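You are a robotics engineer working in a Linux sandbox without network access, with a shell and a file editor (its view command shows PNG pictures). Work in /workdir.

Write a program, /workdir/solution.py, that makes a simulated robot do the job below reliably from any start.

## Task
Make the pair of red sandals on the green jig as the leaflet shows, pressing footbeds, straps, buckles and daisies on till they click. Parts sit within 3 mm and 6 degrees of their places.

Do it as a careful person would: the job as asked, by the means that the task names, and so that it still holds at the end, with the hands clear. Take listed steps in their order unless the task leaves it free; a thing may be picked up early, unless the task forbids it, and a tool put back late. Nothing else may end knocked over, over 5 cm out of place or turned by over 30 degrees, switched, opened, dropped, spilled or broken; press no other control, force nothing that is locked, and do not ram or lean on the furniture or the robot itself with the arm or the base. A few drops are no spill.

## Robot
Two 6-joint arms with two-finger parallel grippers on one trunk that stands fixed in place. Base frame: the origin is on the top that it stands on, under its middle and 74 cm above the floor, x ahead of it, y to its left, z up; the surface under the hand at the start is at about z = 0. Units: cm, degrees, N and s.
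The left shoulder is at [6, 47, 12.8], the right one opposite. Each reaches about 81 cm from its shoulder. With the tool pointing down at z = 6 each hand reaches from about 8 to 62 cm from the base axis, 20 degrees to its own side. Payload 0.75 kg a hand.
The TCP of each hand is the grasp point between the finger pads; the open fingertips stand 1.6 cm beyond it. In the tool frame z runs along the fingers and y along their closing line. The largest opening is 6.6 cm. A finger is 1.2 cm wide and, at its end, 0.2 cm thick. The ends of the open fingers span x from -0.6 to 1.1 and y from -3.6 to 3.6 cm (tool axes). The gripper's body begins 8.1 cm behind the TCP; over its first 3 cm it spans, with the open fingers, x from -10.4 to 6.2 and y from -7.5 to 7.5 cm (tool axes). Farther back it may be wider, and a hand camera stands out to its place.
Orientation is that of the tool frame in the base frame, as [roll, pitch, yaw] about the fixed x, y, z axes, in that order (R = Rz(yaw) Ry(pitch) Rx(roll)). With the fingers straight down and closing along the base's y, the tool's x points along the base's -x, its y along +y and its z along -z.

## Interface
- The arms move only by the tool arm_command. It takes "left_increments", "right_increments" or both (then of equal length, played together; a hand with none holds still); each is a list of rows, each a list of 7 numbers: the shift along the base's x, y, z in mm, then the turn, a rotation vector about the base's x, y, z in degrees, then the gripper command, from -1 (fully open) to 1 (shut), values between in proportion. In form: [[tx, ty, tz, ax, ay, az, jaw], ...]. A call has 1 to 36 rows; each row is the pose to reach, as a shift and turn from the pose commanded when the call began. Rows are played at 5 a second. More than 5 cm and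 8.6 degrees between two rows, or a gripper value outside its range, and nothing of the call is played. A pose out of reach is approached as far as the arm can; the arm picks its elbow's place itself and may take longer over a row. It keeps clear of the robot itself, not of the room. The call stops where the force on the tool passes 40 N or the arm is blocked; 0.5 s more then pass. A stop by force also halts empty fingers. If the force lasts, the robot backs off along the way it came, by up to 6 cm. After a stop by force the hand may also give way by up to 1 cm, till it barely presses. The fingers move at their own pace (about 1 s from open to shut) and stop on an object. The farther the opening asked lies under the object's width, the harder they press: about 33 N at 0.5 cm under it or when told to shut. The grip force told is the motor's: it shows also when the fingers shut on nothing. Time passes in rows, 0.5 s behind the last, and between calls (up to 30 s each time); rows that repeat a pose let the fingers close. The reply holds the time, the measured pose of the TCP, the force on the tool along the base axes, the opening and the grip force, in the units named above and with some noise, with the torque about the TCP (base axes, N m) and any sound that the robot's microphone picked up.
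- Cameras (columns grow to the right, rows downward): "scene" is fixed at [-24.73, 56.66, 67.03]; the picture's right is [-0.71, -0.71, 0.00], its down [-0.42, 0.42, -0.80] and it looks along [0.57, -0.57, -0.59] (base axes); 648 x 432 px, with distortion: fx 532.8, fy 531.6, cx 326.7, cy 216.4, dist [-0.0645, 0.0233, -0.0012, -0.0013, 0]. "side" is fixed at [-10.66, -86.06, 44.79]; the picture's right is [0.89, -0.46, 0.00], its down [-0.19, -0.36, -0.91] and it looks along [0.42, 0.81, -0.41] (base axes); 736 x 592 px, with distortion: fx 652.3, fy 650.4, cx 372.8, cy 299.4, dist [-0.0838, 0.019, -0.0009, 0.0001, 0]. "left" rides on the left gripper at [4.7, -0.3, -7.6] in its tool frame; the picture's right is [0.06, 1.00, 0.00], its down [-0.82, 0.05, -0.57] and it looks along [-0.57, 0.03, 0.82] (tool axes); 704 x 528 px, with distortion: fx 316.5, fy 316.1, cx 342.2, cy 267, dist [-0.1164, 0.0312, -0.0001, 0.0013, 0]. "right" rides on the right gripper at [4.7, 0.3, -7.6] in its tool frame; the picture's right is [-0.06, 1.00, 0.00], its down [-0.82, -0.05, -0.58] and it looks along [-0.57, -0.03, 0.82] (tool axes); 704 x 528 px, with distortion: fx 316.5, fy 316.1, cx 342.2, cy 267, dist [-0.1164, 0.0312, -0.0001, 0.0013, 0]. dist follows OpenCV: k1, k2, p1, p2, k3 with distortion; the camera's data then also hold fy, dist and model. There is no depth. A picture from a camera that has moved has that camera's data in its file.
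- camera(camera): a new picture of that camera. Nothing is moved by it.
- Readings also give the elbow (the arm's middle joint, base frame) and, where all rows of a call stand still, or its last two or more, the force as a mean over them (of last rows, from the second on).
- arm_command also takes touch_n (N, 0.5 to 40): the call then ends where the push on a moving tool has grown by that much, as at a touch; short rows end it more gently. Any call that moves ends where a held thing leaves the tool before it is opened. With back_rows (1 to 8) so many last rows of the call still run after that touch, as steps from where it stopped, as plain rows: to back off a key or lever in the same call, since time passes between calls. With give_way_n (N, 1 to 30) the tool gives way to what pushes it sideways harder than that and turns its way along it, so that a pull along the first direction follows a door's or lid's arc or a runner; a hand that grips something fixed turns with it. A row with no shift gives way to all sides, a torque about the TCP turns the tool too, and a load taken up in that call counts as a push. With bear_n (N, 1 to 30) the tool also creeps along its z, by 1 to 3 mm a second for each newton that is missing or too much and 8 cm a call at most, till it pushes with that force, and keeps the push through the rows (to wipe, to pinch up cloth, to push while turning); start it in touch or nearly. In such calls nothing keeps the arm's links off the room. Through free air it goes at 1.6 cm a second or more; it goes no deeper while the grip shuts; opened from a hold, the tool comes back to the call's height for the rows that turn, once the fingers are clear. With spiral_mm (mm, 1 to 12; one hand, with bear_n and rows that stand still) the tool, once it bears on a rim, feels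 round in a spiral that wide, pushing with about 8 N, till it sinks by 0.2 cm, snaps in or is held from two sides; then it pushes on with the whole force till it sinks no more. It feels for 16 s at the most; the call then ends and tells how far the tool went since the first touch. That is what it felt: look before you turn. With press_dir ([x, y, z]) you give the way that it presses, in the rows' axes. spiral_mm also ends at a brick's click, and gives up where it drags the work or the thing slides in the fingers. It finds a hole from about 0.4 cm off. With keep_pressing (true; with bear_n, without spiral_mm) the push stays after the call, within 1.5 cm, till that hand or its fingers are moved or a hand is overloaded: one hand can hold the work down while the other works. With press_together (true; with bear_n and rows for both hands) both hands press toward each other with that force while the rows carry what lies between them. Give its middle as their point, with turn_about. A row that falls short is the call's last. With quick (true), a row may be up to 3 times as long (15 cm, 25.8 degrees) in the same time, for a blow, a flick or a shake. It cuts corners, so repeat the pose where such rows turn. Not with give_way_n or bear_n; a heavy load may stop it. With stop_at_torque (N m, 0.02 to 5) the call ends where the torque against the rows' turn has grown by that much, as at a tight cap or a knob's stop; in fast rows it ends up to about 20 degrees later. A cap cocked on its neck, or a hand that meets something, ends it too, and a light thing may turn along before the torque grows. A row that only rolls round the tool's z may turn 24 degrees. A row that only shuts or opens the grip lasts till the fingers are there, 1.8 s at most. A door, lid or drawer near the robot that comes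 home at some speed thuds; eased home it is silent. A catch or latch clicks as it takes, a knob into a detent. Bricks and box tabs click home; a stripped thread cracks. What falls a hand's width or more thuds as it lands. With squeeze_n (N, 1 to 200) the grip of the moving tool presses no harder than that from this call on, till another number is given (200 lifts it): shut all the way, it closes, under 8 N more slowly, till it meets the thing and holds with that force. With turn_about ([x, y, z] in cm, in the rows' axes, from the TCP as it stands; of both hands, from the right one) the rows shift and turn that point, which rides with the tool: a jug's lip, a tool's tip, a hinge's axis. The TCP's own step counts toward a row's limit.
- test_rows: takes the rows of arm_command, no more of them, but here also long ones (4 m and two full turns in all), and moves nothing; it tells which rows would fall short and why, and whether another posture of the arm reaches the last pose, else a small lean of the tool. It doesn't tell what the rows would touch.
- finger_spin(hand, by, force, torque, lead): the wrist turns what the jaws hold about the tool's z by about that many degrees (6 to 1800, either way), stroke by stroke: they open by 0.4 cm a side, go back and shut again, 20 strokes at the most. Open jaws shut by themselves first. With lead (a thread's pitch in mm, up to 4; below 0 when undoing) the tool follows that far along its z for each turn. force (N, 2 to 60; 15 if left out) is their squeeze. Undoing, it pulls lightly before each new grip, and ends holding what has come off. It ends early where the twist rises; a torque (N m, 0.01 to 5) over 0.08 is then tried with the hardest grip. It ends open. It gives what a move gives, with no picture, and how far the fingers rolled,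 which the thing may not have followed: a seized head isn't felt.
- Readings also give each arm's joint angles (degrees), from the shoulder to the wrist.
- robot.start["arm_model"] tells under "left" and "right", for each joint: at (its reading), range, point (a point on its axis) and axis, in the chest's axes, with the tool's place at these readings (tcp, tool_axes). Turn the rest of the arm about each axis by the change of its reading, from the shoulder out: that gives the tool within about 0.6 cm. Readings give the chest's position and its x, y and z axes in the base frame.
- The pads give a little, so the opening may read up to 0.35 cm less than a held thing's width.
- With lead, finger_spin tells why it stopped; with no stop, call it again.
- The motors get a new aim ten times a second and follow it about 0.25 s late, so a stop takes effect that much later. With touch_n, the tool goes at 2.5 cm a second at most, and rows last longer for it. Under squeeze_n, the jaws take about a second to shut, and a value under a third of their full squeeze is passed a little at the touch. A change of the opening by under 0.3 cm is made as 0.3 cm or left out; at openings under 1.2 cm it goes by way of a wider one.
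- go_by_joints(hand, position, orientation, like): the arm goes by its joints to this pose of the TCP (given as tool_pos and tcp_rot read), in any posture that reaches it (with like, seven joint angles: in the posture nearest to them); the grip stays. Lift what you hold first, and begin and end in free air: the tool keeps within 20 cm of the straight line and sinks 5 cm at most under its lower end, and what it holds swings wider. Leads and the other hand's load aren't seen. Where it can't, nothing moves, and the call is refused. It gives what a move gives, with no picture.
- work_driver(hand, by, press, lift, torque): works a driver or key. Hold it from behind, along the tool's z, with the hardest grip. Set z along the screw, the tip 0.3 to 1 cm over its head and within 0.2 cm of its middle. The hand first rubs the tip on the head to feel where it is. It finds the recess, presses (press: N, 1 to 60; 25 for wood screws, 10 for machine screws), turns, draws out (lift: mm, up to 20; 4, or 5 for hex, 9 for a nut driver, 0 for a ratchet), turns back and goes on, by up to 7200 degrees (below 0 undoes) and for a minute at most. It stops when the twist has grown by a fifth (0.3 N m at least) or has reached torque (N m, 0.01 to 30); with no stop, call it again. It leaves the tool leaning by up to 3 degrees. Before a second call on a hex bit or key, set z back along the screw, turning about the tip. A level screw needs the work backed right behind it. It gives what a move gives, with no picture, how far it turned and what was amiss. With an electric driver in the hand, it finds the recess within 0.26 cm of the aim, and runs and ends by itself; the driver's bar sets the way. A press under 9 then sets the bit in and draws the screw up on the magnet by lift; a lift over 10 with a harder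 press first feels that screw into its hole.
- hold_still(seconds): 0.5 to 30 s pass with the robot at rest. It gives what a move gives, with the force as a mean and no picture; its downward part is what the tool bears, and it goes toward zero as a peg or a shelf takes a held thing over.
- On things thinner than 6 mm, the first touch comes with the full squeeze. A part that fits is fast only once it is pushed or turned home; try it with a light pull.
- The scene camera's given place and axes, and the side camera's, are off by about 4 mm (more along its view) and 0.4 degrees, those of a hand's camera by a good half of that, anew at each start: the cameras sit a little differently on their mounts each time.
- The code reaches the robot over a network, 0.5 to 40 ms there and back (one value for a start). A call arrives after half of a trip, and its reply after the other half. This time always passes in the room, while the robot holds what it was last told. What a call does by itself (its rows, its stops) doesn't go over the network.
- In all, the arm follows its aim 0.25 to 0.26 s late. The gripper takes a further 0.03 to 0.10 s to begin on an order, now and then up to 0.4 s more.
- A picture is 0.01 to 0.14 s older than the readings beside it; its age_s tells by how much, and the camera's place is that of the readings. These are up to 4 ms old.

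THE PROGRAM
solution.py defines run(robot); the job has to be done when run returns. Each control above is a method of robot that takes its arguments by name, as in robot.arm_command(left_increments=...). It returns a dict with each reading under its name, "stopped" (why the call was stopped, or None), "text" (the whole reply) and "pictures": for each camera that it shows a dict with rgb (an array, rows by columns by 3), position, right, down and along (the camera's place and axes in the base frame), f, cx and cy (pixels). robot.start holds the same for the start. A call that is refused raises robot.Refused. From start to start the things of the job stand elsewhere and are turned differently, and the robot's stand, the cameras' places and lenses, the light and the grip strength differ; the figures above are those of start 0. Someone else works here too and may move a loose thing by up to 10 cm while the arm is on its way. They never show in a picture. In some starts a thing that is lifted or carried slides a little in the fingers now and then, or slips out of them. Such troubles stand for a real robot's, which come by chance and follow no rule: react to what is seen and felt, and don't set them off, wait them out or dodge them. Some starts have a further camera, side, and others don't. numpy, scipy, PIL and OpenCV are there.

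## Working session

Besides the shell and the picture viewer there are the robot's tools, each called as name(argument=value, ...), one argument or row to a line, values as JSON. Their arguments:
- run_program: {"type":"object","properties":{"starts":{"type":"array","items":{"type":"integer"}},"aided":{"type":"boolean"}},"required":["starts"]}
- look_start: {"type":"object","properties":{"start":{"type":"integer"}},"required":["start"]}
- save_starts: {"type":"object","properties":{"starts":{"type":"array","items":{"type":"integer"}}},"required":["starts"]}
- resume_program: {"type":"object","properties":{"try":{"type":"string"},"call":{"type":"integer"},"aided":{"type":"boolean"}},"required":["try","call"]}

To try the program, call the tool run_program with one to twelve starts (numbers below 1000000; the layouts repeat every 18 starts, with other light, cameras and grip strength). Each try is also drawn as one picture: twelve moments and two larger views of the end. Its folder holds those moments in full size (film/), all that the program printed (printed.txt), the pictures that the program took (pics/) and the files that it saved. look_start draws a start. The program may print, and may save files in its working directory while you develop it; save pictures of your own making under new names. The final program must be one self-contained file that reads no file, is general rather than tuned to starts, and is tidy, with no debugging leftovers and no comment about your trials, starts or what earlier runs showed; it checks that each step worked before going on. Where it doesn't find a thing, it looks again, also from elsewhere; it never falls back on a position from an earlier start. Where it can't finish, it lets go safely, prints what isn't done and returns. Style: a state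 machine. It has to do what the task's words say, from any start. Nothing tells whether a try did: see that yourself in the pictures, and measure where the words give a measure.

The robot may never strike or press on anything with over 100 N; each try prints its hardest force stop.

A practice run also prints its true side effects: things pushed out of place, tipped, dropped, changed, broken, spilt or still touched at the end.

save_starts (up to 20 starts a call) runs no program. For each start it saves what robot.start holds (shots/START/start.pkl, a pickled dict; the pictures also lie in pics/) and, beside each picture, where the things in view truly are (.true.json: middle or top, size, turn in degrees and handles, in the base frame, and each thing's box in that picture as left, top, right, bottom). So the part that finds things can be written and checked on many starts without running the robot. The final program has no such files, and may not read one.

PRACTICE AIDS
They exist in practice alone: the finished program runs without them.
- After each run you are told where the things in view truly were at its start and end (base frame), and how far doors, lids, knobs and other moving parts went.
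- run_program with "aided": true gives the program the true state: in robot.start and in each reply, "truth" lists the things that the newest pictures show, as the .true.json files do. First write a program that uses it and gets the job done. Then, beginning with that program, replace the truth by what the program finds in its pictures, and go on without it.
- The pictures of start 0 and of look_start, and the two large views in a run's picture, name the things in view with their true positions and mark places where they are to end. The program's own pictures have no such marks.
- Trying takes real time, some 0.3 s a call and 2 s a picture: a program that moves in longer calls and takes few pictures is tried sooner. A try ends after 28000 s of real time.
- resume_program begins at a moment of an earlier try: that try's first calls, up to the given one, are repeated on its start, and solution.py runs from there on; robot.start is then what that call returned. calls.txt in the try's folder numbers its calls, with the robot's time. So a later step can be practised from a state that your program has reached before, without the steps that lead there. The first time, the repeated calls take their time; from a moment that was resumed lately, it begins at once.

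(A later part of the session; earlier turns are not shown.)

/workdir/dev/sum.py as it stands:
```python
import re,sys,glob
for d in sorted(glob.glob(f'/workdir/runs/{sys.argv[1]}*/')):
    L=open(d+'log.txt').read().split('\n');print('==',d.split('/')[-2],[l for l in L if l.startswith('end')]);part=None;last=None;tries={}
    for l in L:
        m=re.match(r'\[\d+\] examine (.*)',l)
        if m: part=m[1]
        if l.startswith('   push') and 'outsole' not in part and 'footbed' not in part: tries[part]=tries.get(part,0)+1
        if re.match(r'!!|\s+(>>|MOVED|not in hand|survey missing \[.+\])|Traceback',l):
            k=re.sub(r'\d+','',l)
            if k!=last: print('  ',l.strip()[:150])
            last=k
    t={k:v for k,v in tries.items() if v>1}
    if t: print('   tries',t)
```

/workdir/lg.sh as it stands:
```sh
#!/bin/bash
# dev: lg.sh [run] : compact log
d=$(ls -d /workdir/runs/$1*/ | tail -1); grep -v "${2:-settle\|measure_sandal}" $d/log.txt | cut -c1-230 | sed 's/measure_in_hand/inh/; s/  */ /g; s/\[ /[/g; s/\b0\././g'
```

run_program(
  starts=[246,264,250,251,248,259],
  aided=true,
)

```text
start 246: the program ran to its end; ended at 1554 s after 1029 calls; force stops 0; side effects: none; picture: runs/037_start246/film.png
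truly, at the start (base frame, cm): sandal jig middle [31.8, -6.1, 1.3], turned 173.0 degrees; left child outsole middle [40.2, 14.0, 2.3], turned -90.0 degrees; right child outsole middle [40.2, -24.0, 2.3], turned -90.0 degrees; left child footbed middle [40.2, 23.7, 2.4], turned -90.0 degrees; heel strap middle [26.7, 9.6, 2.9], turned -109.0 degrees; left instep strap middle [26.5, 22.5, 3.4], turned -90.0 degrees; buckle middle [22.5, 34.9, 1.2], turned 104.0 degrees; left toe strap middle [28.0, 31.9, 1.6], turned -33.0 degrees; daisy button middle [22.5, 25.8, 1.3], turned -47.0 degrees; right child footbed middle [40.2, -33.7, 2.4], turned -90.0 degrees; heel strap middle [26.2, -24.0, 3.1], turned -90.0 degrees; right instep strap middle [26.5, -32.5, 3.4], turned -90.0 degrees; buckle middle [41.0, -42.2, 1.2], turned -46.0 degrees; right toe strap middle [6.8, -32.2, 0.8], turned -124.0 degrees; daisy button middle [22.4, -45.7, 0.9], turned -65.0 degrees; left sandal board middle [36.0, 22.5, 0.8], turned -90.0 degrees
truly, at the end (base frame, cm): sandal jig middle [31.8, -6.1, 1.3], turned 173.0 degrees; left child outsole middle [37.2, -7.0, 2.6], turned 173.0 degrees; right child outsole middle [26.3, -5.9, 2.6], turned 174.0 degrees; left child footbed middle [37.2, -7.0, 3.7], turned 173.0 degrees; heel strap middle [38.0, -0.9, 5.7], turned 172.0 degrees; left instep strap middle [37.3, -6.5, 6.1], turned 173.0 degrees; buckle middle [37.6, -6.5, 8.7], turned 172.0 degrees; left toe strap middle [36.7, -10.5, 5.6], turned 173.0 degrees; daisy button middle [37.0, -10.6, 7.7], turned -7.0 degrees; right child footbed middle [26.3, -5.9, 3.7], turned 173.0 degrees; heel strap middle [26.9, 0.2, 5.7], turned 174.0 degrees; right instep strap middle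 [26.2, -5.4, 6.1], turned 173.0 degrees; buckle middle [25.9, -5.4, 8.7], turned -6.0 degrees; right toe strap middle [25.9, -9.5, 5.6], turned 174.0 degrees; daisy button middle [25.6, -9.5, 7.7], turned -140.0 degrees; right sandal board middle [36.0, -32.5, 0.8], turned -90.0 degrees
right toe strap: out of reach
left daisy: it is not where it was
left daisy: it is not where it was
left daisy: it is not seen in the fingers
Both sandals are made.

start 264: the program ran to its end; ended at 1417 s after 920 calls; force stops 0; side effects: none; picture: runs/037_start264/film.png
truly, at the start (base frame, cm): sandal jig middle [31.8, -6.2, 1.3], turned 173.0 degrees; left child outsole middle [40.2, 14.0, 2.3], turned -90.0 degrees; right child outsole middle [40.2, -24.0, 2.3], turned -90.0 degrees; left child footbed middle [40.2, 23.7, 2.4], turned -90.0 degrees; heel strap middle [26.7, 9.5, 2.9], turned -109.0 degrees; left instep strap middle [26.5, 22.5, 3.4], turned -90.0 degrees; buckle middle [22.5, 34.9, 1.2], turned 104.0 degrees; left toe strap middle [28.0, 31.9, 1.6], turned -33.0 degrees; daisy button middle [22.5, 25.8, 1.3], turned -47.0 degrees; right child footbed middle [40.2, -33.7, 2.4], turned -90.0 degrees; heel strap middle [26.2, -24.0, 3.1], turned -90.0 degrees; right instep strap middle [26.5, -32.5, 3.4], turned -90.0 degrees; buckle middle [41.0, -42.2, 1.2], turned -46.0 degrees; right toe strap middle [6.8, -32.2, 0.8], turned -124.0 degrees; daisy button middle [22.4, -45.7, 0.9], turned -65.0 degrees; left sandal board middle [36.0, 22.5, 0.8], turned -90.0 degrees
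truly, at the end (base frame, cm): sandal jig middle [31.8, -6.2, 1.3], turned 173.0 degrees; left child outsole middle [37.2, -7.0, 2.6], turned 173.0 degrees; right child outsole middle [26.2, -5.9, 2.6], turned 174.0 degrees; left child footbed middle [37.2, -7.0, 3.7], turned 173.0 degrees; heel strap middle [37.9, -0.9, 5.7], turned 173.0 degrees; left instep strap middle [37.4, -6.5, 6.1], turned 173.0 degrees; buckle middle [37.7, -6.6, 8.7], turned 172.0 degrees; left toe strap middle [36.7, -10.6, 5.6], turned 173.0 degrees; daisy button middle [37.0, -10.6, 7.7], turned 128.0 degrees; right child footbed middle [26.2, -5.9, 3.7], turned 174.0 degrees; heel strap middle [26.9, 0.2, 5.7], turned 174.0 degrees; right instep strap middle [26.2, -5.4, 6.1], turned 174.0 degrees; buckle middle [25.9, -5.4, 8.7], turned -5.0 degrees; right toe strap middle [25.9, -9.5, 5.6], turned 174.0 degrees; daisy button middle [25.6, -9.5, 7.8], turned -140.0 degrees; right sandal board middle [36.0, -32.5, 0.8], turned -90.0 degrees
right outsole: stopped in row 9 (right hand): the held thing left the tool; the commanded pose is now the measured one
right outsole: stopped in row 9 (right hand): the held thing left the tool; the commanded pose is now the measured one
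right heel strap: it has been moved
left daisy: it is not seen in the fingers
Both sandals are made.

start 250: the program ran to its end; ended at 1504 s after 954 calls; force stops 0; side effects: none; picture: runs/037_start250/film.png
truly, at the start (base frame, cm): sandal jig middle [34.3, 1.4, 1.3], turned 85.0 degrees; left child outsole middle [40.2, 19.0, 2.3], turned -90.0 degrees; right child outsole middle [40.2, -19.0, 2.3], turned -90.0 degrees; left child footbed middle [40.2, 28.7, 2.4], turned -90.0 degrees; heel strap middle [24.8, 19.4, 3.1], turned -1.0 degrees; left instep strap middle [26.5, 27.5, 3.4], turned -90.0 degrees; buckle middle [38.2, 37.3, 1.2], turned -92.0 degrees; left toe strap middle [22.7, 34.2, 1.6], turned -86.0 degrees; daisy button middle [44.3, 38.7, 1.3], turned 114.0 degrees; right child footbed middle [40.2, -28.7, 2.4], turned -90.0 degrees; heel strap middle [25.4, -16.6, 2.9], turned -43.0 degrees; right instep strap middle [26.5, -27.5, 3.4], turned -90.0 degrees; buckle middle [47.0, -39.8, 1.2], turned 44.0 degrees; right toe strap middle [22.5, -38.3, 1.5], turned -165.0 degrees; daisy button middle [22.6, -24.2, 1.3], turned 35.0 degrees; left sandal board middle [36.0, 27.5, 0.8], turned -90.0 degrees
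truly, at the end (base frame, cm): sandal jig middle [34.3, 1.4, 1.3], turned 85.0 degrees; left child outsole middle [33.5, -3.9, 2.6], turned 85.0 degrees; right child outsole middle [34.5, 6.8, 2.6], turned 85.0 degrees; left child footbed middle [33.5, -3.9, 3.7], turned 86.0 degrees; heel strap middle [39.6, -4.4, 5.7], turned 86.0 degrees; left instep strap middle [34.0, -4.1, 6.1], turned 86.0 degrees; buckle middle [34.0, -4.4, 8.7], turned 85.0 degrees; left toe strap middle [29.9, -3.6, 5.6], turned 86.0 degrees; daisy button middle [29.9, -3.9, 7.7], turned 41.0 degrees; right child footbed middle [34.5, 6.8, 3.7], turned 85.0 degrees; heel strap middle [40.6, 6.2, 5.7], turned 84.0 degrees; right instep strap middle [35.1, 6.8, 6.1], turned 85.0 degrees; buckle middle [35.1, 7.1, 8.7], turned -95.0 degrees; right toe strap middle [31.0, 7.0, 5.5], turned 85.0 degrees; daisy button middle [31.0, 7.3, 7.7], turned 85.0 degrees; left sandal board middle [36.4, 27.5, 0.8], turned -90.0 degrees
right toe strap: it has been moved
Both sandals are made.

start 251: the program ran to its end; ended at 1249 s after 804 calls; force stops 0; side effects: none; picture: runs/037_start251/film.png
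truly, at the start (base frame, cm): sandal jig middle [32.4, -0.2, 1.3], turned -164.0 degrees; left child outsole middle [40.0, 19.7, 2.3], turned -87.0 degrees; right child outsole middle [41.2, -19.5, 2.3], turned -89.0 degrees; left child footbed middle [39.5, 29.4, 2.4], turned -87.0 degrees; heel strap middle [25.2, 19.5, 3.1], turned 93.0 degrees; left instep strap middle [27.4, 25.4, 1.9], turned 11.0 degrees; buckle middle [40.6, 35.3, 1.2], turned -101.0 degrees; left toe strap middle [29.0, 37.7, 1.6], turned 6.0 degrees; daisy button middle [47.0, 39.6, 1.3], turned -59.0 degrees; right child footbed middle [40.2, -28.7, 2.4], turned -90.0 degrees; heel strap middle [26.2, -19.0, 3.1], turned -90.0 degrees; right instep strap middle [26.5, -27.5, 3.4], turned -90.0 degrees; buckle middle [21.5, -25.7, 1.0], turned 0.0 degrees; right toe strap middle [25.0, -36.1, 1.6], turned 38.0 degrees; daisy button middle [37.4, -34.3, 1.3], turned 14.0 degrees; left sandal board middle [35.3, 28.0, 0.8], turned -87.0 degrees
truly, at the end (base frame, cm): sandal jig middle [32.4, -0.2, 1.3], turned -164.0 degrees; left child outsole middle [37.7, 1.2, 2.6], turned -165.0 degrees; right child outsole middle [27.2, -1.9, 2.6], turned -165.0 degrees; left child footbed middle [37.7, 1.2, 3.7], turned -165.0 degrees; heel strap middle [36.2, 7.1, 5.7], turned -165.0 degrees; left instep strap middle [37.7, 1.7, 6.1], turned -165.0 degrees; buckle middle [37.9, 1.8, 8.7], turned -165.0 degrees; left toe strap middle [38.6, -2.3, 5.6], turned -166.0 degrees; daisy button middle [38.9, -2.3, 7.7], turned 149.0 degrees; right child footbed middle [27.2, -1.9, 3.7], turned -165.0 degrees; heel strap middle [25.5, 4.0, 5.7], turned -165.0 degrees; right instep strap middle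 [26.9, -1.4, 6.1], turned -165.0 degrees; buckle middle [26.7, -1.5, 8.7], turned -166.0 degrees; right toe strap middle [28.2, -5.3, 5.5], turned -165.0 degrees; daisy button middle [27.9, -5.4, 7.7], turned 105.0 degrees; left sandal board middle [35.4, 28.0, 0.8], turned -87.0 degrees
Both sandals are made.

start 248: the program ran to its end; ended at 1294 s after 810 calls; force stops 0; side effects: none; picture: runs/037_start248/film.png
truly, at the start (base frame, cm): sandal jig middle [33.8, -0.8, 1.3], turned 9.0 degrees; left child outsole middle [40.2, 19.0, 2.3], turned -90.0 degrees; right child outsole middle [40.2, -19.0, 2.3], turned -90.0 degrees; left child footbed middle [40.2, 28.7, 2.4], turned -90.0 degrees; heel strap middle [26.2, 19.0, 3.1], turned -90.0 degrees; left instep strap middle [26.4, 25.1, 1.9], turned -9.0 degrees; buckle middle [41.2, 38.7, 1.2], turned 123.0 degrees; left toe strap middle [26.5, 36.3, 2.9], turned -90.0 degrees; daisy button middle [37.2, 36.1, 1.3], turned 160.0 degrees; right child footbed middle [40.2, -28.7, 2.4], turned -90.0 degrees; heel strap middle [26.2, -19.0, 3.1], turned -90.0 degrees; right instep strap middle [26.5, -27.5, 3.4], turned -90.0 degrees; buckle middle [44.7, -34.5, 1.2], turned 167.0 degrees; right toe strap middle [16.8, -34.3, 0.8], turned 82.0 degrees; daisy button middle [53.6, -37.1, 0.5], turned 168.0 degrees; left sandal board middle [36.0, 27.5, 0.8], turned -90.0 degrees
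truly, at the end (base frame, cm): sandal jig middle [33.8, -0.8, 1.3], turned 9.0 degrees; left child outsole middle [28.3, -1.2, 2.6], turned 8.0 degrees; right child outsole middle [39.0, 0.3, 2.6], turned 7.0 degrees; left child footbed middle [28.3, -1.2, 3.7], turned 8.0 degrees; heel strap middle [29.1, -7.3, 5.7], turned 8.0 degrees; left instep strap middle [28.2, -1.8, 6.1], turned 7.0 degrees; buckle middle [28.0, -1.8, 8.7], turned 8.0 degrees; left toe strap middle [27.8, 2.3, 5.6], turned 8.0 degrees; daisy button middle [27.5, 2.3, 7.7], turned -82.0 degrees; right child footbed middle [39.0, 0.3, 3.7], turned 7.0 degrees; heel strap middle [39.9, -5.7, 5.7], turned 8.0 degrees; right instep strap middle [39.2, -0.2, 6.1], turned 8.0 degrees; buckle middle [39.5, -0.1, 8.7], turned 7.0 degrees; right toe strap middle [38.5, 3.9, 5.5], turned 8.0 degrees; daisy button middle [38.8, 3.9, 7.7], turned -83.0 degrees; right sandal board middle [36.0, -27.5, 0.8], turned -90.0 degrees
left outsole: it does not sit in its place
right footbed: it has shifted in the fingers
Both sandals are made.

start 259: the program ran to its end; ended at 1304 s after 853 calls; force stops 0; side effects: none; picture: runs/037_start259/film.png
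truly, at the start (base frame, cm): sandal jig middle [35.4, 0.0, 1.3], turned -90.0 degrees; left child outsole middle [40.2, 17.9, 2.3], turned -89.0 degrees; right child outsole middle [40.2, -19.0, 2.3], turned -90.0 degrees; left child footbed middle [40.0, 27.6, 2.4], turned -89.0 degrees; heel strap middle [26.2, 17.7, 3.1], turned -89.0 degrees; left instep strap middle [25.9, 24.7, 1.9], turned 53.0 degrees; buckle middle [43.7, 34.2, 1.2], turned 134.0 degrees; left toe strap middle [22.3, 34.3, 1.5], turned 172.0 degrees; daisy button middle [40.7, 39.7, 0.9], turned 14.0 degrees; right child footbed middle [40.2, -28.7, 2.4], turned -90.0 degrees; heel strap middle [23.3, -16.7, 2.7], turned 66.0 degrees; right instep strap middle [26.5, -27.5, 3.4], turned -90.0 degrees; buckle middle [41.1, -36.1, 1.2], turned 19.0 degrees; right toe strap middle [16.8, -32.3, 0.8], turned 76.0 degrees; daisy button middle [51.2, -35.5, 1.0], turned 85.0 degrees; right sandal board middle [36.0, -27.5, 0.8], turned -90.0 degrees
truly, at the end (base frame, cm): sandal jig middle [35.4, 0.0, 1.3], turned -90.0 degrees; left child outsole middle [35.7, 5.5, 2.6], turned -90.0 degrees; right child outsole middle [35.7, -5.5, 2.6], turned -90.0 degrees; left child footbed middle [35.7, 5.5, 3.7], turned -89.0 degrees; heel strap middle [29.6, 5.4, 5.7], turned -89.0 degrees; left instep strap middle [35.2, 5.6, 6.1], turned -90.0 degrees; buckle middle [35.2, 5.9, 8.7], turned -90.0 degrees; left toe strap middle [39.3, 5.5, 5.6], turned -90.0 degrees; daisy button middle [39.3, 5.8, 7.7], turned 135.0 degrees; right child footbed middle [35.7, -5.5, 3.7], turned -90.0 degrees; heel strap middle [29.6, -5.6, 5.7], turned -90.0 degrees; right instep strap middle [35.2, -5.6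, 6.1], turned -89.0 degrees; buckle middle [35.2, -5.9, 8.7], turned -89.0 degrees; right toe strap middle [39.3, -5.5, 5.5], turned -89.0 degrees; daisy button middle [39.3, -5.8, 7.7], turned -135.0 degrees; right sandal board middle [36.0, -27.5, 0.8], turned -90.0 degrees
Both sandals are made.
```

```bash
cd /workdir; python dev/sum.py 037
```

```text
== 037_start246 ['end 1029 1554.1 cpu 240 MB 484 missing []']
   survey missing ['left daisy']
   !! [570] pick right toe strap: Blocked out of reach
   !! [841] examine left daisy: Setback it is not where it was
   not in hand 0.17/0.22
   !! [934] carry left daisy: Setback it is not seen in the fingers
== 037_start248 ['end 810 1294.3 cpu 183 MB 405 missing []']
   !! [121] inspect left outsole: Setback it does not sit in its place
   !! [279] carry right footbed: Setback it has shifted in the fingers
== 037_start250 ['end 954 1504.1 cpu 211 MB 402 missing []']
   !! [673] approach right toe strap: Setback it has been moved
== 037_start251 ['end 804 1249.1 cpu 192 MB 404 missing []']
== 037_start259 ['end 853 1304.4 cpu 198 MB 402 missing []']
== 037_start264 ['end 920 1417.4 cpu 214 MB 487 missing []']
   >> 145 stopped in row 9 (right hand): the held thing left the tool; the commanded pose is now the measured one
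   !! [145] pick right outsole: Blocked stopped in row 9 (right hand): the held thing left the tool; the commanded pose is now the measured
   >> 175 stopped in row 9 (right hand): the held thing left the tool; the commanded pose is now the measured one
   !! [175] pick right outsole: Blocked stopped in row 9 (right hand): the held thing left the tool; the commanded pose is now the measured
   !! [433] approach right heel strap: Setback it has been moved
   not in hand 0.28/0.30
   !! [832] carry left daisy: Setback it is not seen in the fingers
```

```bash
cd /workdir; ./lg.sh 037_start264 | awk '/examine right outsole/{p=1} /examine left footbed/{p=0} /examine right toe/{p=1} /examine left buckle/{p=0} /examine left daisy/{p=1} p' | cut -c1-165; ls runs/037_start264 | grep -v pkl
```

```text
[124] examine right outsole
 examine .96 f1.00 true [40.2, -24.0, 2.3] y-90.0 t0 me [39.76 -24.22 2.29] y-90 t0
 choose_step right w5.6 tilt 0>0 True
 >> 145 stopped in row 9 (right hand): the held thing left the tool; the commanded pose is now the measured one 
!! [145] pick right outsole: Blocked stopped in row 9 (right hand): the held thing left the tool; the commanded pose is now the measured 
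[160] examine right outsole
 examine .94 f1.00 true [39.7, -24.0, 2.3] y-89.0 t0 me [39.26 -24.29 2.23] y-89 t0
 choose_step right w5.6 tilt 0>0 True
 >> 175 stopped in row 9 (right hand): the held thing left the tool; the commanded pose is now the measured one 
!! [175] pick right outsole: Blocked stopped in row 9 (right hand): the held thing left the tool; the commanded pose is now the measured 
[189] examine right outsole
 examine .98 f1.00 true [39.5, -24.3, 2.3] y-90.0 t0 me [39.06 -24.57 2.24] y-90 t0
 choose_step right w5.6 tilt 15>15 True
 measure_load .96 [.04 -. .02 -.29 -.42 -.11] o5.57
 measure_load .96 [.02 .02 -. .39 -.24 .04] o5.57
 measure_load .97 [.01 .02 . .29 -.24 .02] o5.57
 push [-.02 -.04 -.04] 2:9/-.05
 inspect .98 [-.01 -.01 .05 -.14 .01 -.19] sandal [-.01 -.02 -.27] true [26.4, -5.7, 2.6] y173.0 t0 me [25.94 -5.9 2.53] y173 t0
[648] examine right toe strap
 examine .74 f0.87 true [6.8, -32.2, .8] y-124.0 t90 me [6.2 -32.29 .84] y-123 t90
 choose_step right w6.4 tilt 45>45 [13. -19. .]
 measure_load .81 [.02 -.03 . -.55 .31 -.03] o6.26
 measure_load .83 [.04 -.02 -.05 -.43 .09 .04] o6.26
[674] examine right toe strap
 examine .94 f0.94 true [13.6, -18.8, 2.1] y81.0 t0 me [13.16 -18.99 2.17] y81 t0
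 choose_step right w1.6 tilt 0>0 True
 measure_load .88 [-.11 .03 -.07 4.95 .5 -.86] o1.39
 measure_load .90 [-.09 .02 -.1 4.87 .23 -.99] o1.39
 measure_load .87 [-.09 .02 -.09 4.86 .19 -1.04] o1.39
 push [-.02 -.04 .18] 4:10/.05 7:14/.03 10:19/.01 13:21/-.11 [.02 -.03] SNAP
 inspect .91 [-.01 -.01 -.09 .21 -.1 .12] sandal [.04 .11 .07] true [25.9, -9.4, 5.5] y173.0 t0 me [25.47 -9.61 5.63] y173 t0
[806] examine left daisy
 examine .79 f0.67 true [22.5, 25.8, 1.3] y-47.0 t0 me [22.15 25.75 1.23] y-92 t0
 choose_step left w1.9 tilt 0>0 [14. . .]
 measure_load .72 [-.01 -.01 -.06 -.46 1.11 .63] o1.8
 not in hand .28/.30
!! [832] carry left daisy: Setback it is not seen in the fingers
[838] examine left daisy
 examine .64 f0.58 true [14.7, .1, .5] y83.0 t0 me [14.25 -. .41] y38 t0
 choose_step right w1.9 tilt 8>7 True
 measure_load .69 [-.02 -.02 .03 -.43 1.42 .05] o1.83
 measure_load .92 [.04 -.01 -.07 -.09 .69 .49] o1.83
 measure_load .82 [.01 -.01 . -.08 .85 .45] o1.83
 push [.06 .05 .17] 4:7/-.00 7:11/-.12 [.01 .03] SNAP
 inspect .95 [.03 -.02 -.04 -.83 .67 -.66] sandal [.05 -.03 .14] true [37.0, -10.6, 7.7] y128.0 t0 me [36.57 -10.86 7.76] y83 t0
[882] examine right daisy
 examine .83 f0.81 true [22.4, -45.7, .9] y-65.0 t37 me [21.86 -45.97 .91] y-65 t36
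 choose_step right w1.9 tilt 20>30 True
 measure_load .76 [.1 -.06 -.03 -1.01 -.58 -.32] o1.8
 measure_load .85 [.1 .03 -.02 1.02 -.17 -1.92] o1.8
 measure_load .81 [.1 .03 -.02 .95 -.04 -1.65] o1.8
 push [-.03 .02 .23] 4:6/-.02 [-.07 -.04] SNAP
 inspect .95 [.11 .02 -.04 .58 -1.32 2.05] sandal [.13 .21 1.12] true [25.6, -9.5, 7.8] y-140.0 t0 me [25.15 -9.67 7.76] y-141 t0
end 920 1417.4 cpu 214 MB 487 missing []
calls.txt
film
film.png
log.txt
pics
printed.txt
solution.py
```

```bash
cd /workdir && ls && wc -l src/* && ls runs 2>/dev/null | tail -5; cat build.py
```

```text
build.py
dev
go.py
lg.sh
pics
runs
shots
sol_v2.py
solution.py
src
src_v1
start0
tmp
tools.py
   101 src/a_geometry.py
   216 src/b_shapes.py
   260 src/c_vision.py
   138 src/d_kinematics.py
    63 src/e_room.py
   220 src/f_hand.py
   122 src/g_search.py
   128 src/h_parts.py
   198 src/i_bench.py
   138 src/j_plan.py
   463 src/k_job.py
  2047 total
037_start248
037_start250
037_start251
037_start259
037_start264
import glob,sys
def text(extra=(),upto=None):
    files=sorted(glob.glob('/workdir/src/*.py'))
    return '\n\n\n'.join(open(f).read().strip('\n') for f in files+list(extra))+'\n'
if __name__=='__main__':
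    open('/workdir/dev/sol.py','w').write(text())
    open('/workdir/solution.py','w').write(text(sys.argv[1:]))
```

```bash
cd /workdir && cat src/k_job.py
```

```text
# ---------------------------------------------------------------- the job

# Where a hand looks for things: x, y to its own side, distance, heading to its own side, pitch.
SURVEY = [(32, 0, 30, -55, 0), (32, 3, 28, 0, -10), (22, 6, 25, -100, 0), (28, 20, 30, -130, 0),
          (14, 26, 30, -110, -10), (8, 26, 30, -60, -15), (24, 32, 26, -80, -10), (24, 40, 30, 0, -20),
          (38, 38, 30, 35, -15), (42, 36, 26, -60, -5), (44, 22, 30, -10, -5), (28, 22, 25, 20, -5)]
# Where a part is tried that doesn't go on, in the tool's axes.
NUDGES = [(0, 0), (0, 0), (.18, 0), (-.18, 0), (.09, .16), (-.09, -.16), (-.09, .16), (.09, -.16)]
PRESSES = (4, 7, 10, 13, 16, 19, 22, 25)
MOST_FORCE = 32
PATIENCE = 16  # setbacks with one part


class Setback(Exception):
    """A step didn't work; the job goes on from the state that is named."""

    def __init__(self, why, state, weight=1):
        super().__init__(why)
        self.state, self.weight = state, weight


class Job:
    """The state machine: each state is a method that returns the next one."""

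    def __init__(self, robot):
        self.ears = Ears()
        self.hands = [Hand(robot, name, self.ears) for name in ('left', 'right')]
        self.bench = Bench(self.hands)
        self.hand = None  # the working arm; the other one is parked
        self.part = self.step = None
        self.views = []  # close-ups of the part as it lies
        self.last_place = None  # where it was last known to be
        self.in_hand = None  # its pose in the tool's axes while it is held
        self.as_taken = None  # the same when it was taken, or when it had last shifted
        self.setbacks = collections.Counter()  # by part
        self.tries = 0  # to press the part on as it is held
        self.state = self.survey

    def run(self):
        while self.state:
            try:
                self.state = self.state()
            except Exception as trouble:  # whatever it is, the hands must end safe
                print(f'{self.part.name if self.part else "survey"}: {trouble}')
                self.setbacks[self.part] += getattr(trouble, 'weight', 1)
                if self.step and getattr(trouble, 'state', None) != self.carry:
                    self.part.failed_steps.append(self.step)
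                patient = self.setbacks[self.part] <= PATIENCE
                self.state = getattr(trouble, 'state', self.recover) if patient else self.give_up
        missing = [part.name for part in self.bench.parts if part.on_jig is None]
        print('Not done: ' + ', '.join(missing) if missing else 'Both sandals are made.')

    # ---- moving and looking

    def travel(self, goals):
        """Takes the working hand to the first of these poses that it can reach."""
        points, levels = gripper_points(round(self.hand.grip or self.hand.opening, 1))
        if self.in_hand is not None:
            load = apply(self.in_hand, self.part.shape.dots(.5)[0])
            points, levels = np.vstack([points, load]), np.r_[levels, np.zeros(len(load), int)]
        room = self.bench.room([] if self.in_hand is None else [self.part])
        self.hand.lag = np.zeros(6)
        for goal, tight in [(goal, False) for goal in goals[:60]] + [(goal, True) for goal in goals[:60:6]]:
            path = self.hand.route(goal, room, points, levels, tight)
            if path is not None:
                return self.hand.follow(path)
        raise Blocked('no free way')

    def park(self):
        self.travel([pose(down(), (31, 45 * self.hand.side, 20))])

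    def take_turn(self, hand):
        if self.hand not in (hand, None):
            self.park()
        self.hand = hand

    def nearest_hand(self, point):
        return min(self.hands, key=lambda hand: np.linalg.norm(hand.shoulder[:3, 3] - point))

    def look(self):
        """A picture of the working hand, which also improves the calibration."""
        view = self.hand.view()
        view.hide_fingers(FINGER, self.hand.opening)
        self.follow_load(view)
        self.bench.learn_from(view)
        self.follow_load(view)
        return view

    def follow_load(self, view):
        if self.in_hand is not None:
            self.part.pose = view.tool @ self.in_hand

    @property
    def new_angle(self):
        """After each setback things are looked at from other sides."""
        return (0, 25, -25, 50, -50)[self.setbacks[self.part] % 5]

    def look_round(self, point, distance, headings, pitch):
        """Pictures of a point, from headings counted from the arm's own direction to it."""
        self.take_turn(self.nearest_hand(point))
        self.hand.grip = FULL_OPENING
        ahead = np.degrees(np.arctan2(*(point - self.hand.shoulder[:3, 3])[1::-1]))
        views = []
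        for heading in headings:
            self.travel(self.hand.viewpoints(point, distance, ahead + heading + self.new_angle, pitch))
            views.append(self.look())
        return views

    def sweep(self, hand, take_picture):
        """Pictures of the hand's half of the table."""
        self.take_turn(hand)
        hand.grip, views = FULL_OPENING, []
        for x, y, distance, heading, pitch in SURVEY:
            point = np.array([x, y * hand.side, 1])
            self.travel(hand.viewpoints(point, distance, heading * hand.side + self.new_angle, pitch))
            views.append(take_picture())
        return views

    def measure_load(self):
        """Looks how the part sits in the fingers, where it may have slid or swung."""
        if abs(self.hand.opening - self.step.grasp.width) > (1.1 if self.part.kind.soft else .33):
            raise Setback('it is not properly between the fingers', self.recover)
        view, part = self.look(), self.part
        squash = np.clip(self.hand.opening / self.step.grasp.width, .92, 1)
        shape = part.shape.squashed(squash) if part.kind.soft else part.shape
        part.pose = view.tool @ self.as_taken
        seen = self.bench.find_in_hand(part, shape, view)
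        if seen is None:
            raise Setback('it is not seen in the fingers', self.recover)
        part.pose, self.in_hand = seen, invert(view.tool) @ seen
        distance, angle = apart(invert(self.in_hand), invert(self.as_taken))
        if distance > .3 or angle > 6:
            self.as_taken = self.in_hand
        return view

    def load_has_shifted(self):
        distance, angle = apart(invert(self.in_hand), self.step.grasp.tool)
        return distance > .6 or angle > 7

    def choose_step(self, planner):
        """Takes the planner's best step that keeps the robot clear of itself."""
        for _ in range(40):
            step = planner.first_step()
            if step is None:
                break
            self.take_turn(step.hand)
            barred = [self.in_hand is None and not self.can_reach(self.part.pose, step.grasp),
                      not self.can_reach(step.goal, step.grasp)]
            if not any(barred):
                self.step = step
                return True
            planner.rule_out(barred)
        return False

    def can_reach(self, place, grasp):
        tool = place @ grasp.tool
        path = self.hand.detour(grasp.backed_off(tool, STAND_OFF), (1, 1))[::-6][::-1]
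        return self.hand.can_follow(np.vstack([path, self.hand.linkage.joints(tool)]))

    def planner(self, under_way=None, ignoring=()):
        seat = self.bench.seat_of(self.part) if self.part is self.bench.due else None
        return Planner(self.part, seat, self.hands, self.bench.room([self.part, *ignoring]), under_way)

    def release(self):
        """Lets go and backs off; on the sandal the fingers open just a little, as the next strap is close."""
        hand, grasp = self.hand, self.step.grasp
        self.part.pose, self.in_hand = hand.tool @ self.in_hand, None
        on_sandal = apart(self.bench.seat_of(self.part), self.part.pose)[0] < 1 and not self.part.kind.soft
        hand.set_grip(min(grasp.gap, grasp.width + .7) if on_sandal else grasp.gap)
        hand.slide(grasp.backed_off(hand.tool, STAND_OFF), .7)

    def holds_fast(self):
        """If the part in the grip is in its place, presses it, pulls lightly and looks whether the sandal follows."""
        hand, part = self.hand, self.part
        sandal, seat = self.bench.sandal(part.side), self.bench.seat_of(part)
        if not sandal or apart(seat, part.pose)[0] > .6:
            return False
        if not part.kind.soft:
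            self.ears.snapped = False
            self.press_until_snap(shift(z=seat[2, 3] - part.pose[2, 3]) @ hand.tool, .6 * part.kind.lead_in)
            if self.ears.snapped:
                return True
        start = hand.tool
        hand.slide(shift(z=.6) @ start, .2)
        view = self.look()
        others = [body for body in self.bench.bodies if body not in sandal]
        stays, comes = [fit_edges([Body(below.shape, lift @ below.pose) for below in sandal], [view], others, start,
                                  spread(.06, .5), (5, 3, 2)).share for lift in (np.eye(4), hand.tool @ invert(start))]
        if comes > stays:
            hand.slide(start, .2)
        return comes > stays

    def press_until_snap(self, contact, too_high):
        """Presses harder and harder; gives up where the tool stays too high or sinks too far."""
        hand = self.hand
        for force in PRESSES:
            hand.push(contact, force)
            height = hand.tool[2, 3] - contact[2, 3]
            if self.ears.snapped or hand.force[2] > MOST_FORCE or height < -.7 or (height > too_high and force > 12):
                break
        hand.relax()

    # ---- states

    def survey(self):
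        """Calibrates both arms on the jig and the boards, and finds the parts."""
        self.bench = Bench(self.hands)
        for hand in self.hands:
            hand.recover_aim()
        self.hand = self.hand or self.hands[1]
        views = {hand: self.sweep(hand, hand.view) for hand in self.hands}
        for hand in self.hands:
            hand.learn_camera(views[hand])
            if not self.bench.find_landmarks(hand, views[hand]):
                raise Setback('the jig or a board is not found', self.survey)
        for reaches in ((10, 6, 3), (4, 2)):
            self.bench.recalibrate(sum(views.values(), []), reaches)
        for part in self.bench.parts:
            self.bench.find(part, views[self.hands[part.side < 0]], self.bench.half(part.side))
        return self.choose

    def choose(self):
        """Turns to the next part; after a pop, all that was pressed onto that footbed is tried again."""
        self.step = None
        if self.ears.popped:
            self.ears.popped = False
            for part in self.bench.sandal(self.part.side)[2:]:
                part.on_jig = None
            raise Setback('something has popped off', self.choose, 3)
        self.part = self.bench.due
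        if self.part is None:
            return self.finish
        return self.search if self.part.pose is None else self.examine

    def examine(self):
        """Measures from close by how the part lies."""
        self.last_place, self.step = self.part.middle, None
        self.views = self.look_round(self.last_place, 14 + self.part.shape.radius, (55, -55), 12)
        if not self.bench.find(self.part, self.views, self.last_place[:2, None] + (-4, 4)):
            raise Setback('it is not where it was', self.search_near)
        return self.plan

    def search_near(self):
        views = self.look_round(self.last_place * (1, 1, 0), 30, (-100, -30, 30, 100), -5)
        found = self.bench.find(self.part, views, self.last_place[:2, None] + (-14, 14))
        return self.examine if found else self.search

    def search(self):
        for side in (self.part.side, -self.part.side):
            if self.bench.find(self.part, self.sweep(self.hands[side < 0], self.look), self.bench.half(side, 6)):
                return self.examine
        raise Setback('it is not found', self.search, 3)

    def plan(self):
        if self.part is not self.bench.due:
            return self.choose
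        return self.approach if self.choose_step(self.planner()) else self.make_room

    def make_room(self):
        """Looks anew at the loose parts that hem this one in, and puts one aside or else reaches between them."""
        hemmed_in = self.part
        self.setbacks[hemmed_in] += 1
        for other in self.bench.neighbours(hemmed_in):
            self.bench.find(other, self.views, other.middle[:2, None] + (-5, 5))
        neighbours = self.bench.neighbours(hemmed_in)
        for self.part in [hemmed_in] + neighbours * (self.setbacks[hemmed_in] < PATIENCE / 2):
            if self.choose_step(self.planner()):
                return self.approach
        self.part = hemmed_in
        if not self.choose_step(self.planner(ignoring=neighbours)):
            raise Setback('no way to take it', self.examine)
        return self.approach

    def approach(self):
        """Goes to stand before the part, and checks that it is still there."""
        grasp, part = self.step.grasp, self.part
        self.hand.grip = grasp.gap
        self.travel([grasp.backed_off(part.pose @ grasp.tool, STAND_OFF)])
        view, planned = self.look(), part.pose
        check = self.bench.refine(part, [view], (10, 6, 3, 2), (.12, 2))
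        distance, angle = apart(planned, part.pose)
        part.pose = planned
        if check.count > 20 and (check.share < .35 or distance > .5 or angle > 10):
            self.step = None
            raise Setback('it has been moved', self.examine)
        self.bench.measure(part, self.views + [view, view])
        return self.pick

    def pick(self):
        hand, grasp, part = self.hand, self.step.grasp, self.part
        goal = part.pose @ grasp.tool
        hand.slide(grasp.backed_off(goal, 2))
        hand.settle(grasp.backed_off(goal, 2), .08)
        hand.slide(goal, .4)
        if hand.miss(goal) > .45:
            hand.slide(grasp.backed_off(goal, STAND_OFF), .7)
            raise Setback('the fingers do not get round it', self.examine)
        hand.settle(goal, .12, 1)
        self.in_hand = self.as_taken = invert(hand.tool) @ part.pose
        hand.set_grip(0, 7, squeeze_n=10 if part.kind.soft else 200)
        if self.holds_fast():
            self.release()
            return self.inspect
        hand.slide(shift(z=STAND_OFF) @ hand.tool, .8)
        self.measure_load()
        self.tries = 0
        return self.carry

    def carry(self):
        """Brings the part above its goal; a part that has shifted in the fingers may need another goal."""
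        if self.load_has_shifted() or self.tries >= len(NUDGES):
            self.step.grasp = replace(self.step.grasp, tool=invert(self.in_hand))
            planner = self.planner(self.step)
            if self.tries:
                planner.bar_seats()
            if not self.choose_step(planner):
                raise Setback('no place for it as it is held', self.recover)
            self.tries = 0
        self.travel([shift(z=STAND_OFF) @ self.step.goal @ invert(self.in_hand)])
        view = self.measure_load()
        if self.load_has_shifted():
            raise Setback('it has shifted in the fingers', self.carry)
        if self.step.seats and self.part.kind is not OUTSOLE:
            self.bench.fit_sandal(self.part.side, [view], .06)
        return self.seat if self.step.seats else self.set_down

    def set_down(self):
        goal = self.step.goal @ invert(self.in_hand)
        self.hand.slide(shift(z=.8) @ goal)
        self.hand.settle(shift(z=.8) @ goal, .1)
        self.hand.slide(shift(z=-.05) @ goal, .25)
        self.release()
        self.part.set_downs += 1
        if self.part.set_downs > 3:
            raise Setback('it has to be taken anew again and again', self.examine)
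        return self.examine

    def seat(self):
        """Lines the part up just above its seat, lowers it and presses it on."""
        hand, part = self.hand, self.part
        hover = shift(z=part.kind.lead_in + .45)
        hand.slide(hover @ self.bench.seat_of(part) @ invert(self.in_hand), .7)
        view = self.measure_load()
        if part.kind is not OUTSOLE:
            self.bench.fit_sandal(part.side, [view], .06)
        contact = self.bench.seat_of(part) @ invert(self.in_hand)
        contact[:2, 3] += contact[:2, :2] @ NUDGES[self.tries]
        hand.slide(hover @ contact, .3)
        hand.settle(hover @ contact)
        self.ears.snapped = False
        if part.kind.soft:
            hand.slide(contact, .2)
            hand.push(contact, 2)
            is_home = hand.tool[2, 3] - contact[2, 3] < .4
        else:
            hand.slide(shift(z=.2) @ contact, .2)
            self.press_until_snap(contact, .6 * part.kind.lead_in)
            is_home = self.ears.snapped
        if is_home:
            self.release()
            return self.press if part.kind is FOOTBED and not self.ears.snapped else self.inspect
        self.tries += 1
        hand.slide(shift(z=STAND_OFF) @ hand.tool, .5)
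        self.measure_load()
        return self.carry

    def press(self):
        """The footbed is too soft to be pressed on by its sides, so the shut fingertips press its top."""
        part, seat = self.part, self.bench.seat_of(self.part)
        self.bench.refine(part, [self.look()], (10, 6, 3, 2), (.2, 3))
        distance, angle = apart(seat, part.pose)
        if distance > .5 or angle > 4:
            raise Setback('it does not lie on its pegs', self.examine)
        self.take_turn(self.nearest_hand(part.middle))
        hand, points = self.hand, apply(seat, raised([(0, -.8), *PEGS], 1.8))
        hand.set_grip(0, 6, squeeze_n=200)
        self.travel(shift(*points[0] + (0, 0, STAND_OFF)) @ pressing_poses(hand, points))
        rotation, sunk = hand.tool[:3, :3], True
        for point in points:
            contact = pose(rotation, point) @ shift(-PAD_MIDDLE, 0, -TIP)
            hand.slide(shift(z=1.5) @ contact)
            hand.slide(shift(z=.2) @ contact, .25)
            self.press_until_snap(contact, 1.2)
            sunk &= hand.tool[2, 3] - contact[2, 3] < .3
            hand.slide(shift(z=1.5) @ contact)
            if self.ears.snapped:
                break
        hand.slide(shift(z=STAND_OFF) @ contact)
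        part.silent_presses += sunk
        if not self.ears.snapped and part.silent_presses < 2:
            raise Setback('it has not clicked', self.examine)
        return self.inspect

    def inspect(self):
        """Checks that the part sits in its place, and measures the sandal anew."""
        part = self.part
        seat = part.pose = self.bench.seat_of(part)
        views = self.look_round(part.middle, 12 + part.shape.radius, (55, -55), 10)
        fit = self.bench.refine(part, views)
        distance, angle = apart(seat, part.pose)
        self.ears.snapped = False
        if fit.share < .4 or distance > (.26 if part.kind is OUTSOLE else .5) or angle > 25 / part.shape.radius:
            raise Setback('it does not sit in its place', self.examine)
        self.bench.accept(part, views)
        return self.choose

    def recover(self):
        """After a stop: gets clear, and lays down whatever is still held."""
        hand = self.hand
        with contextlib.suppress(Blocked):
            if self.ears.snapped and self.in_hand is not None:
                self.release()
            else:
                hand.slide(shift(z=3) @ hand.tool, .7)
        hand.recover_aim()
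        if self.part is None:
            return self.survey
        if self.ears.snapped and self.in_hand is None:
            return self.inspect
        if self.in_hand is not None and hand.opening > .12:
            self.part.pose = hand.tool @ self.in_hand
            return self.lay_down
        if self.in_hand is not None:
            self.part.pose, self.in_hand = hand.tool @ self.in_hand, None
            self.last_place, self.part.pose = self.part.middle, None
            return self.search_near
        return self.search if self.part.pose is None else self.examine

    def lay_down(self):
        """Lowers a badly held part onto a free spot until it touches, and lets go."""
        hand, part = self.hand, self.part
        spots = sorted(free_spots(part, self.bench.room([part]), [hand]),
                       key=lambda spot: np.linalg.norm(spot - part.middle))
        goals = []
        for spot in spots:
            for tool in hand.upright_poses():
                corners = apply(tool @ self.in_hand, part.shape.corners)
                under = np.r_[corners[:, :2].mean(0), min(corners[:, 2].min(), tool[2, 3] - TIP - .1)]
                goals.append(shift(*spot - under + (0, 0, 3)) @ tool)
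        self.travel(goals)
        hand.slide(shift(z=-2.9) @ hand.tool, .25)
        self.release()
        return self.examine

    def finish(self):
        self.park()

    def give_up(self):
        """Lets go safely and gets clear; each step is tried whatever became of the one before."""
            self.hand.recover_aim()
            if self.in_hand is not None:
                self.lay_down()
            self.hand.set_grip(FULL_OPENING)
            self.hand.slide(shift(z=STAND_OFF) @ self.hand.tool)
        self.in_hand = None
            self.park()


def run(robot):
    Job(robot).run()
```

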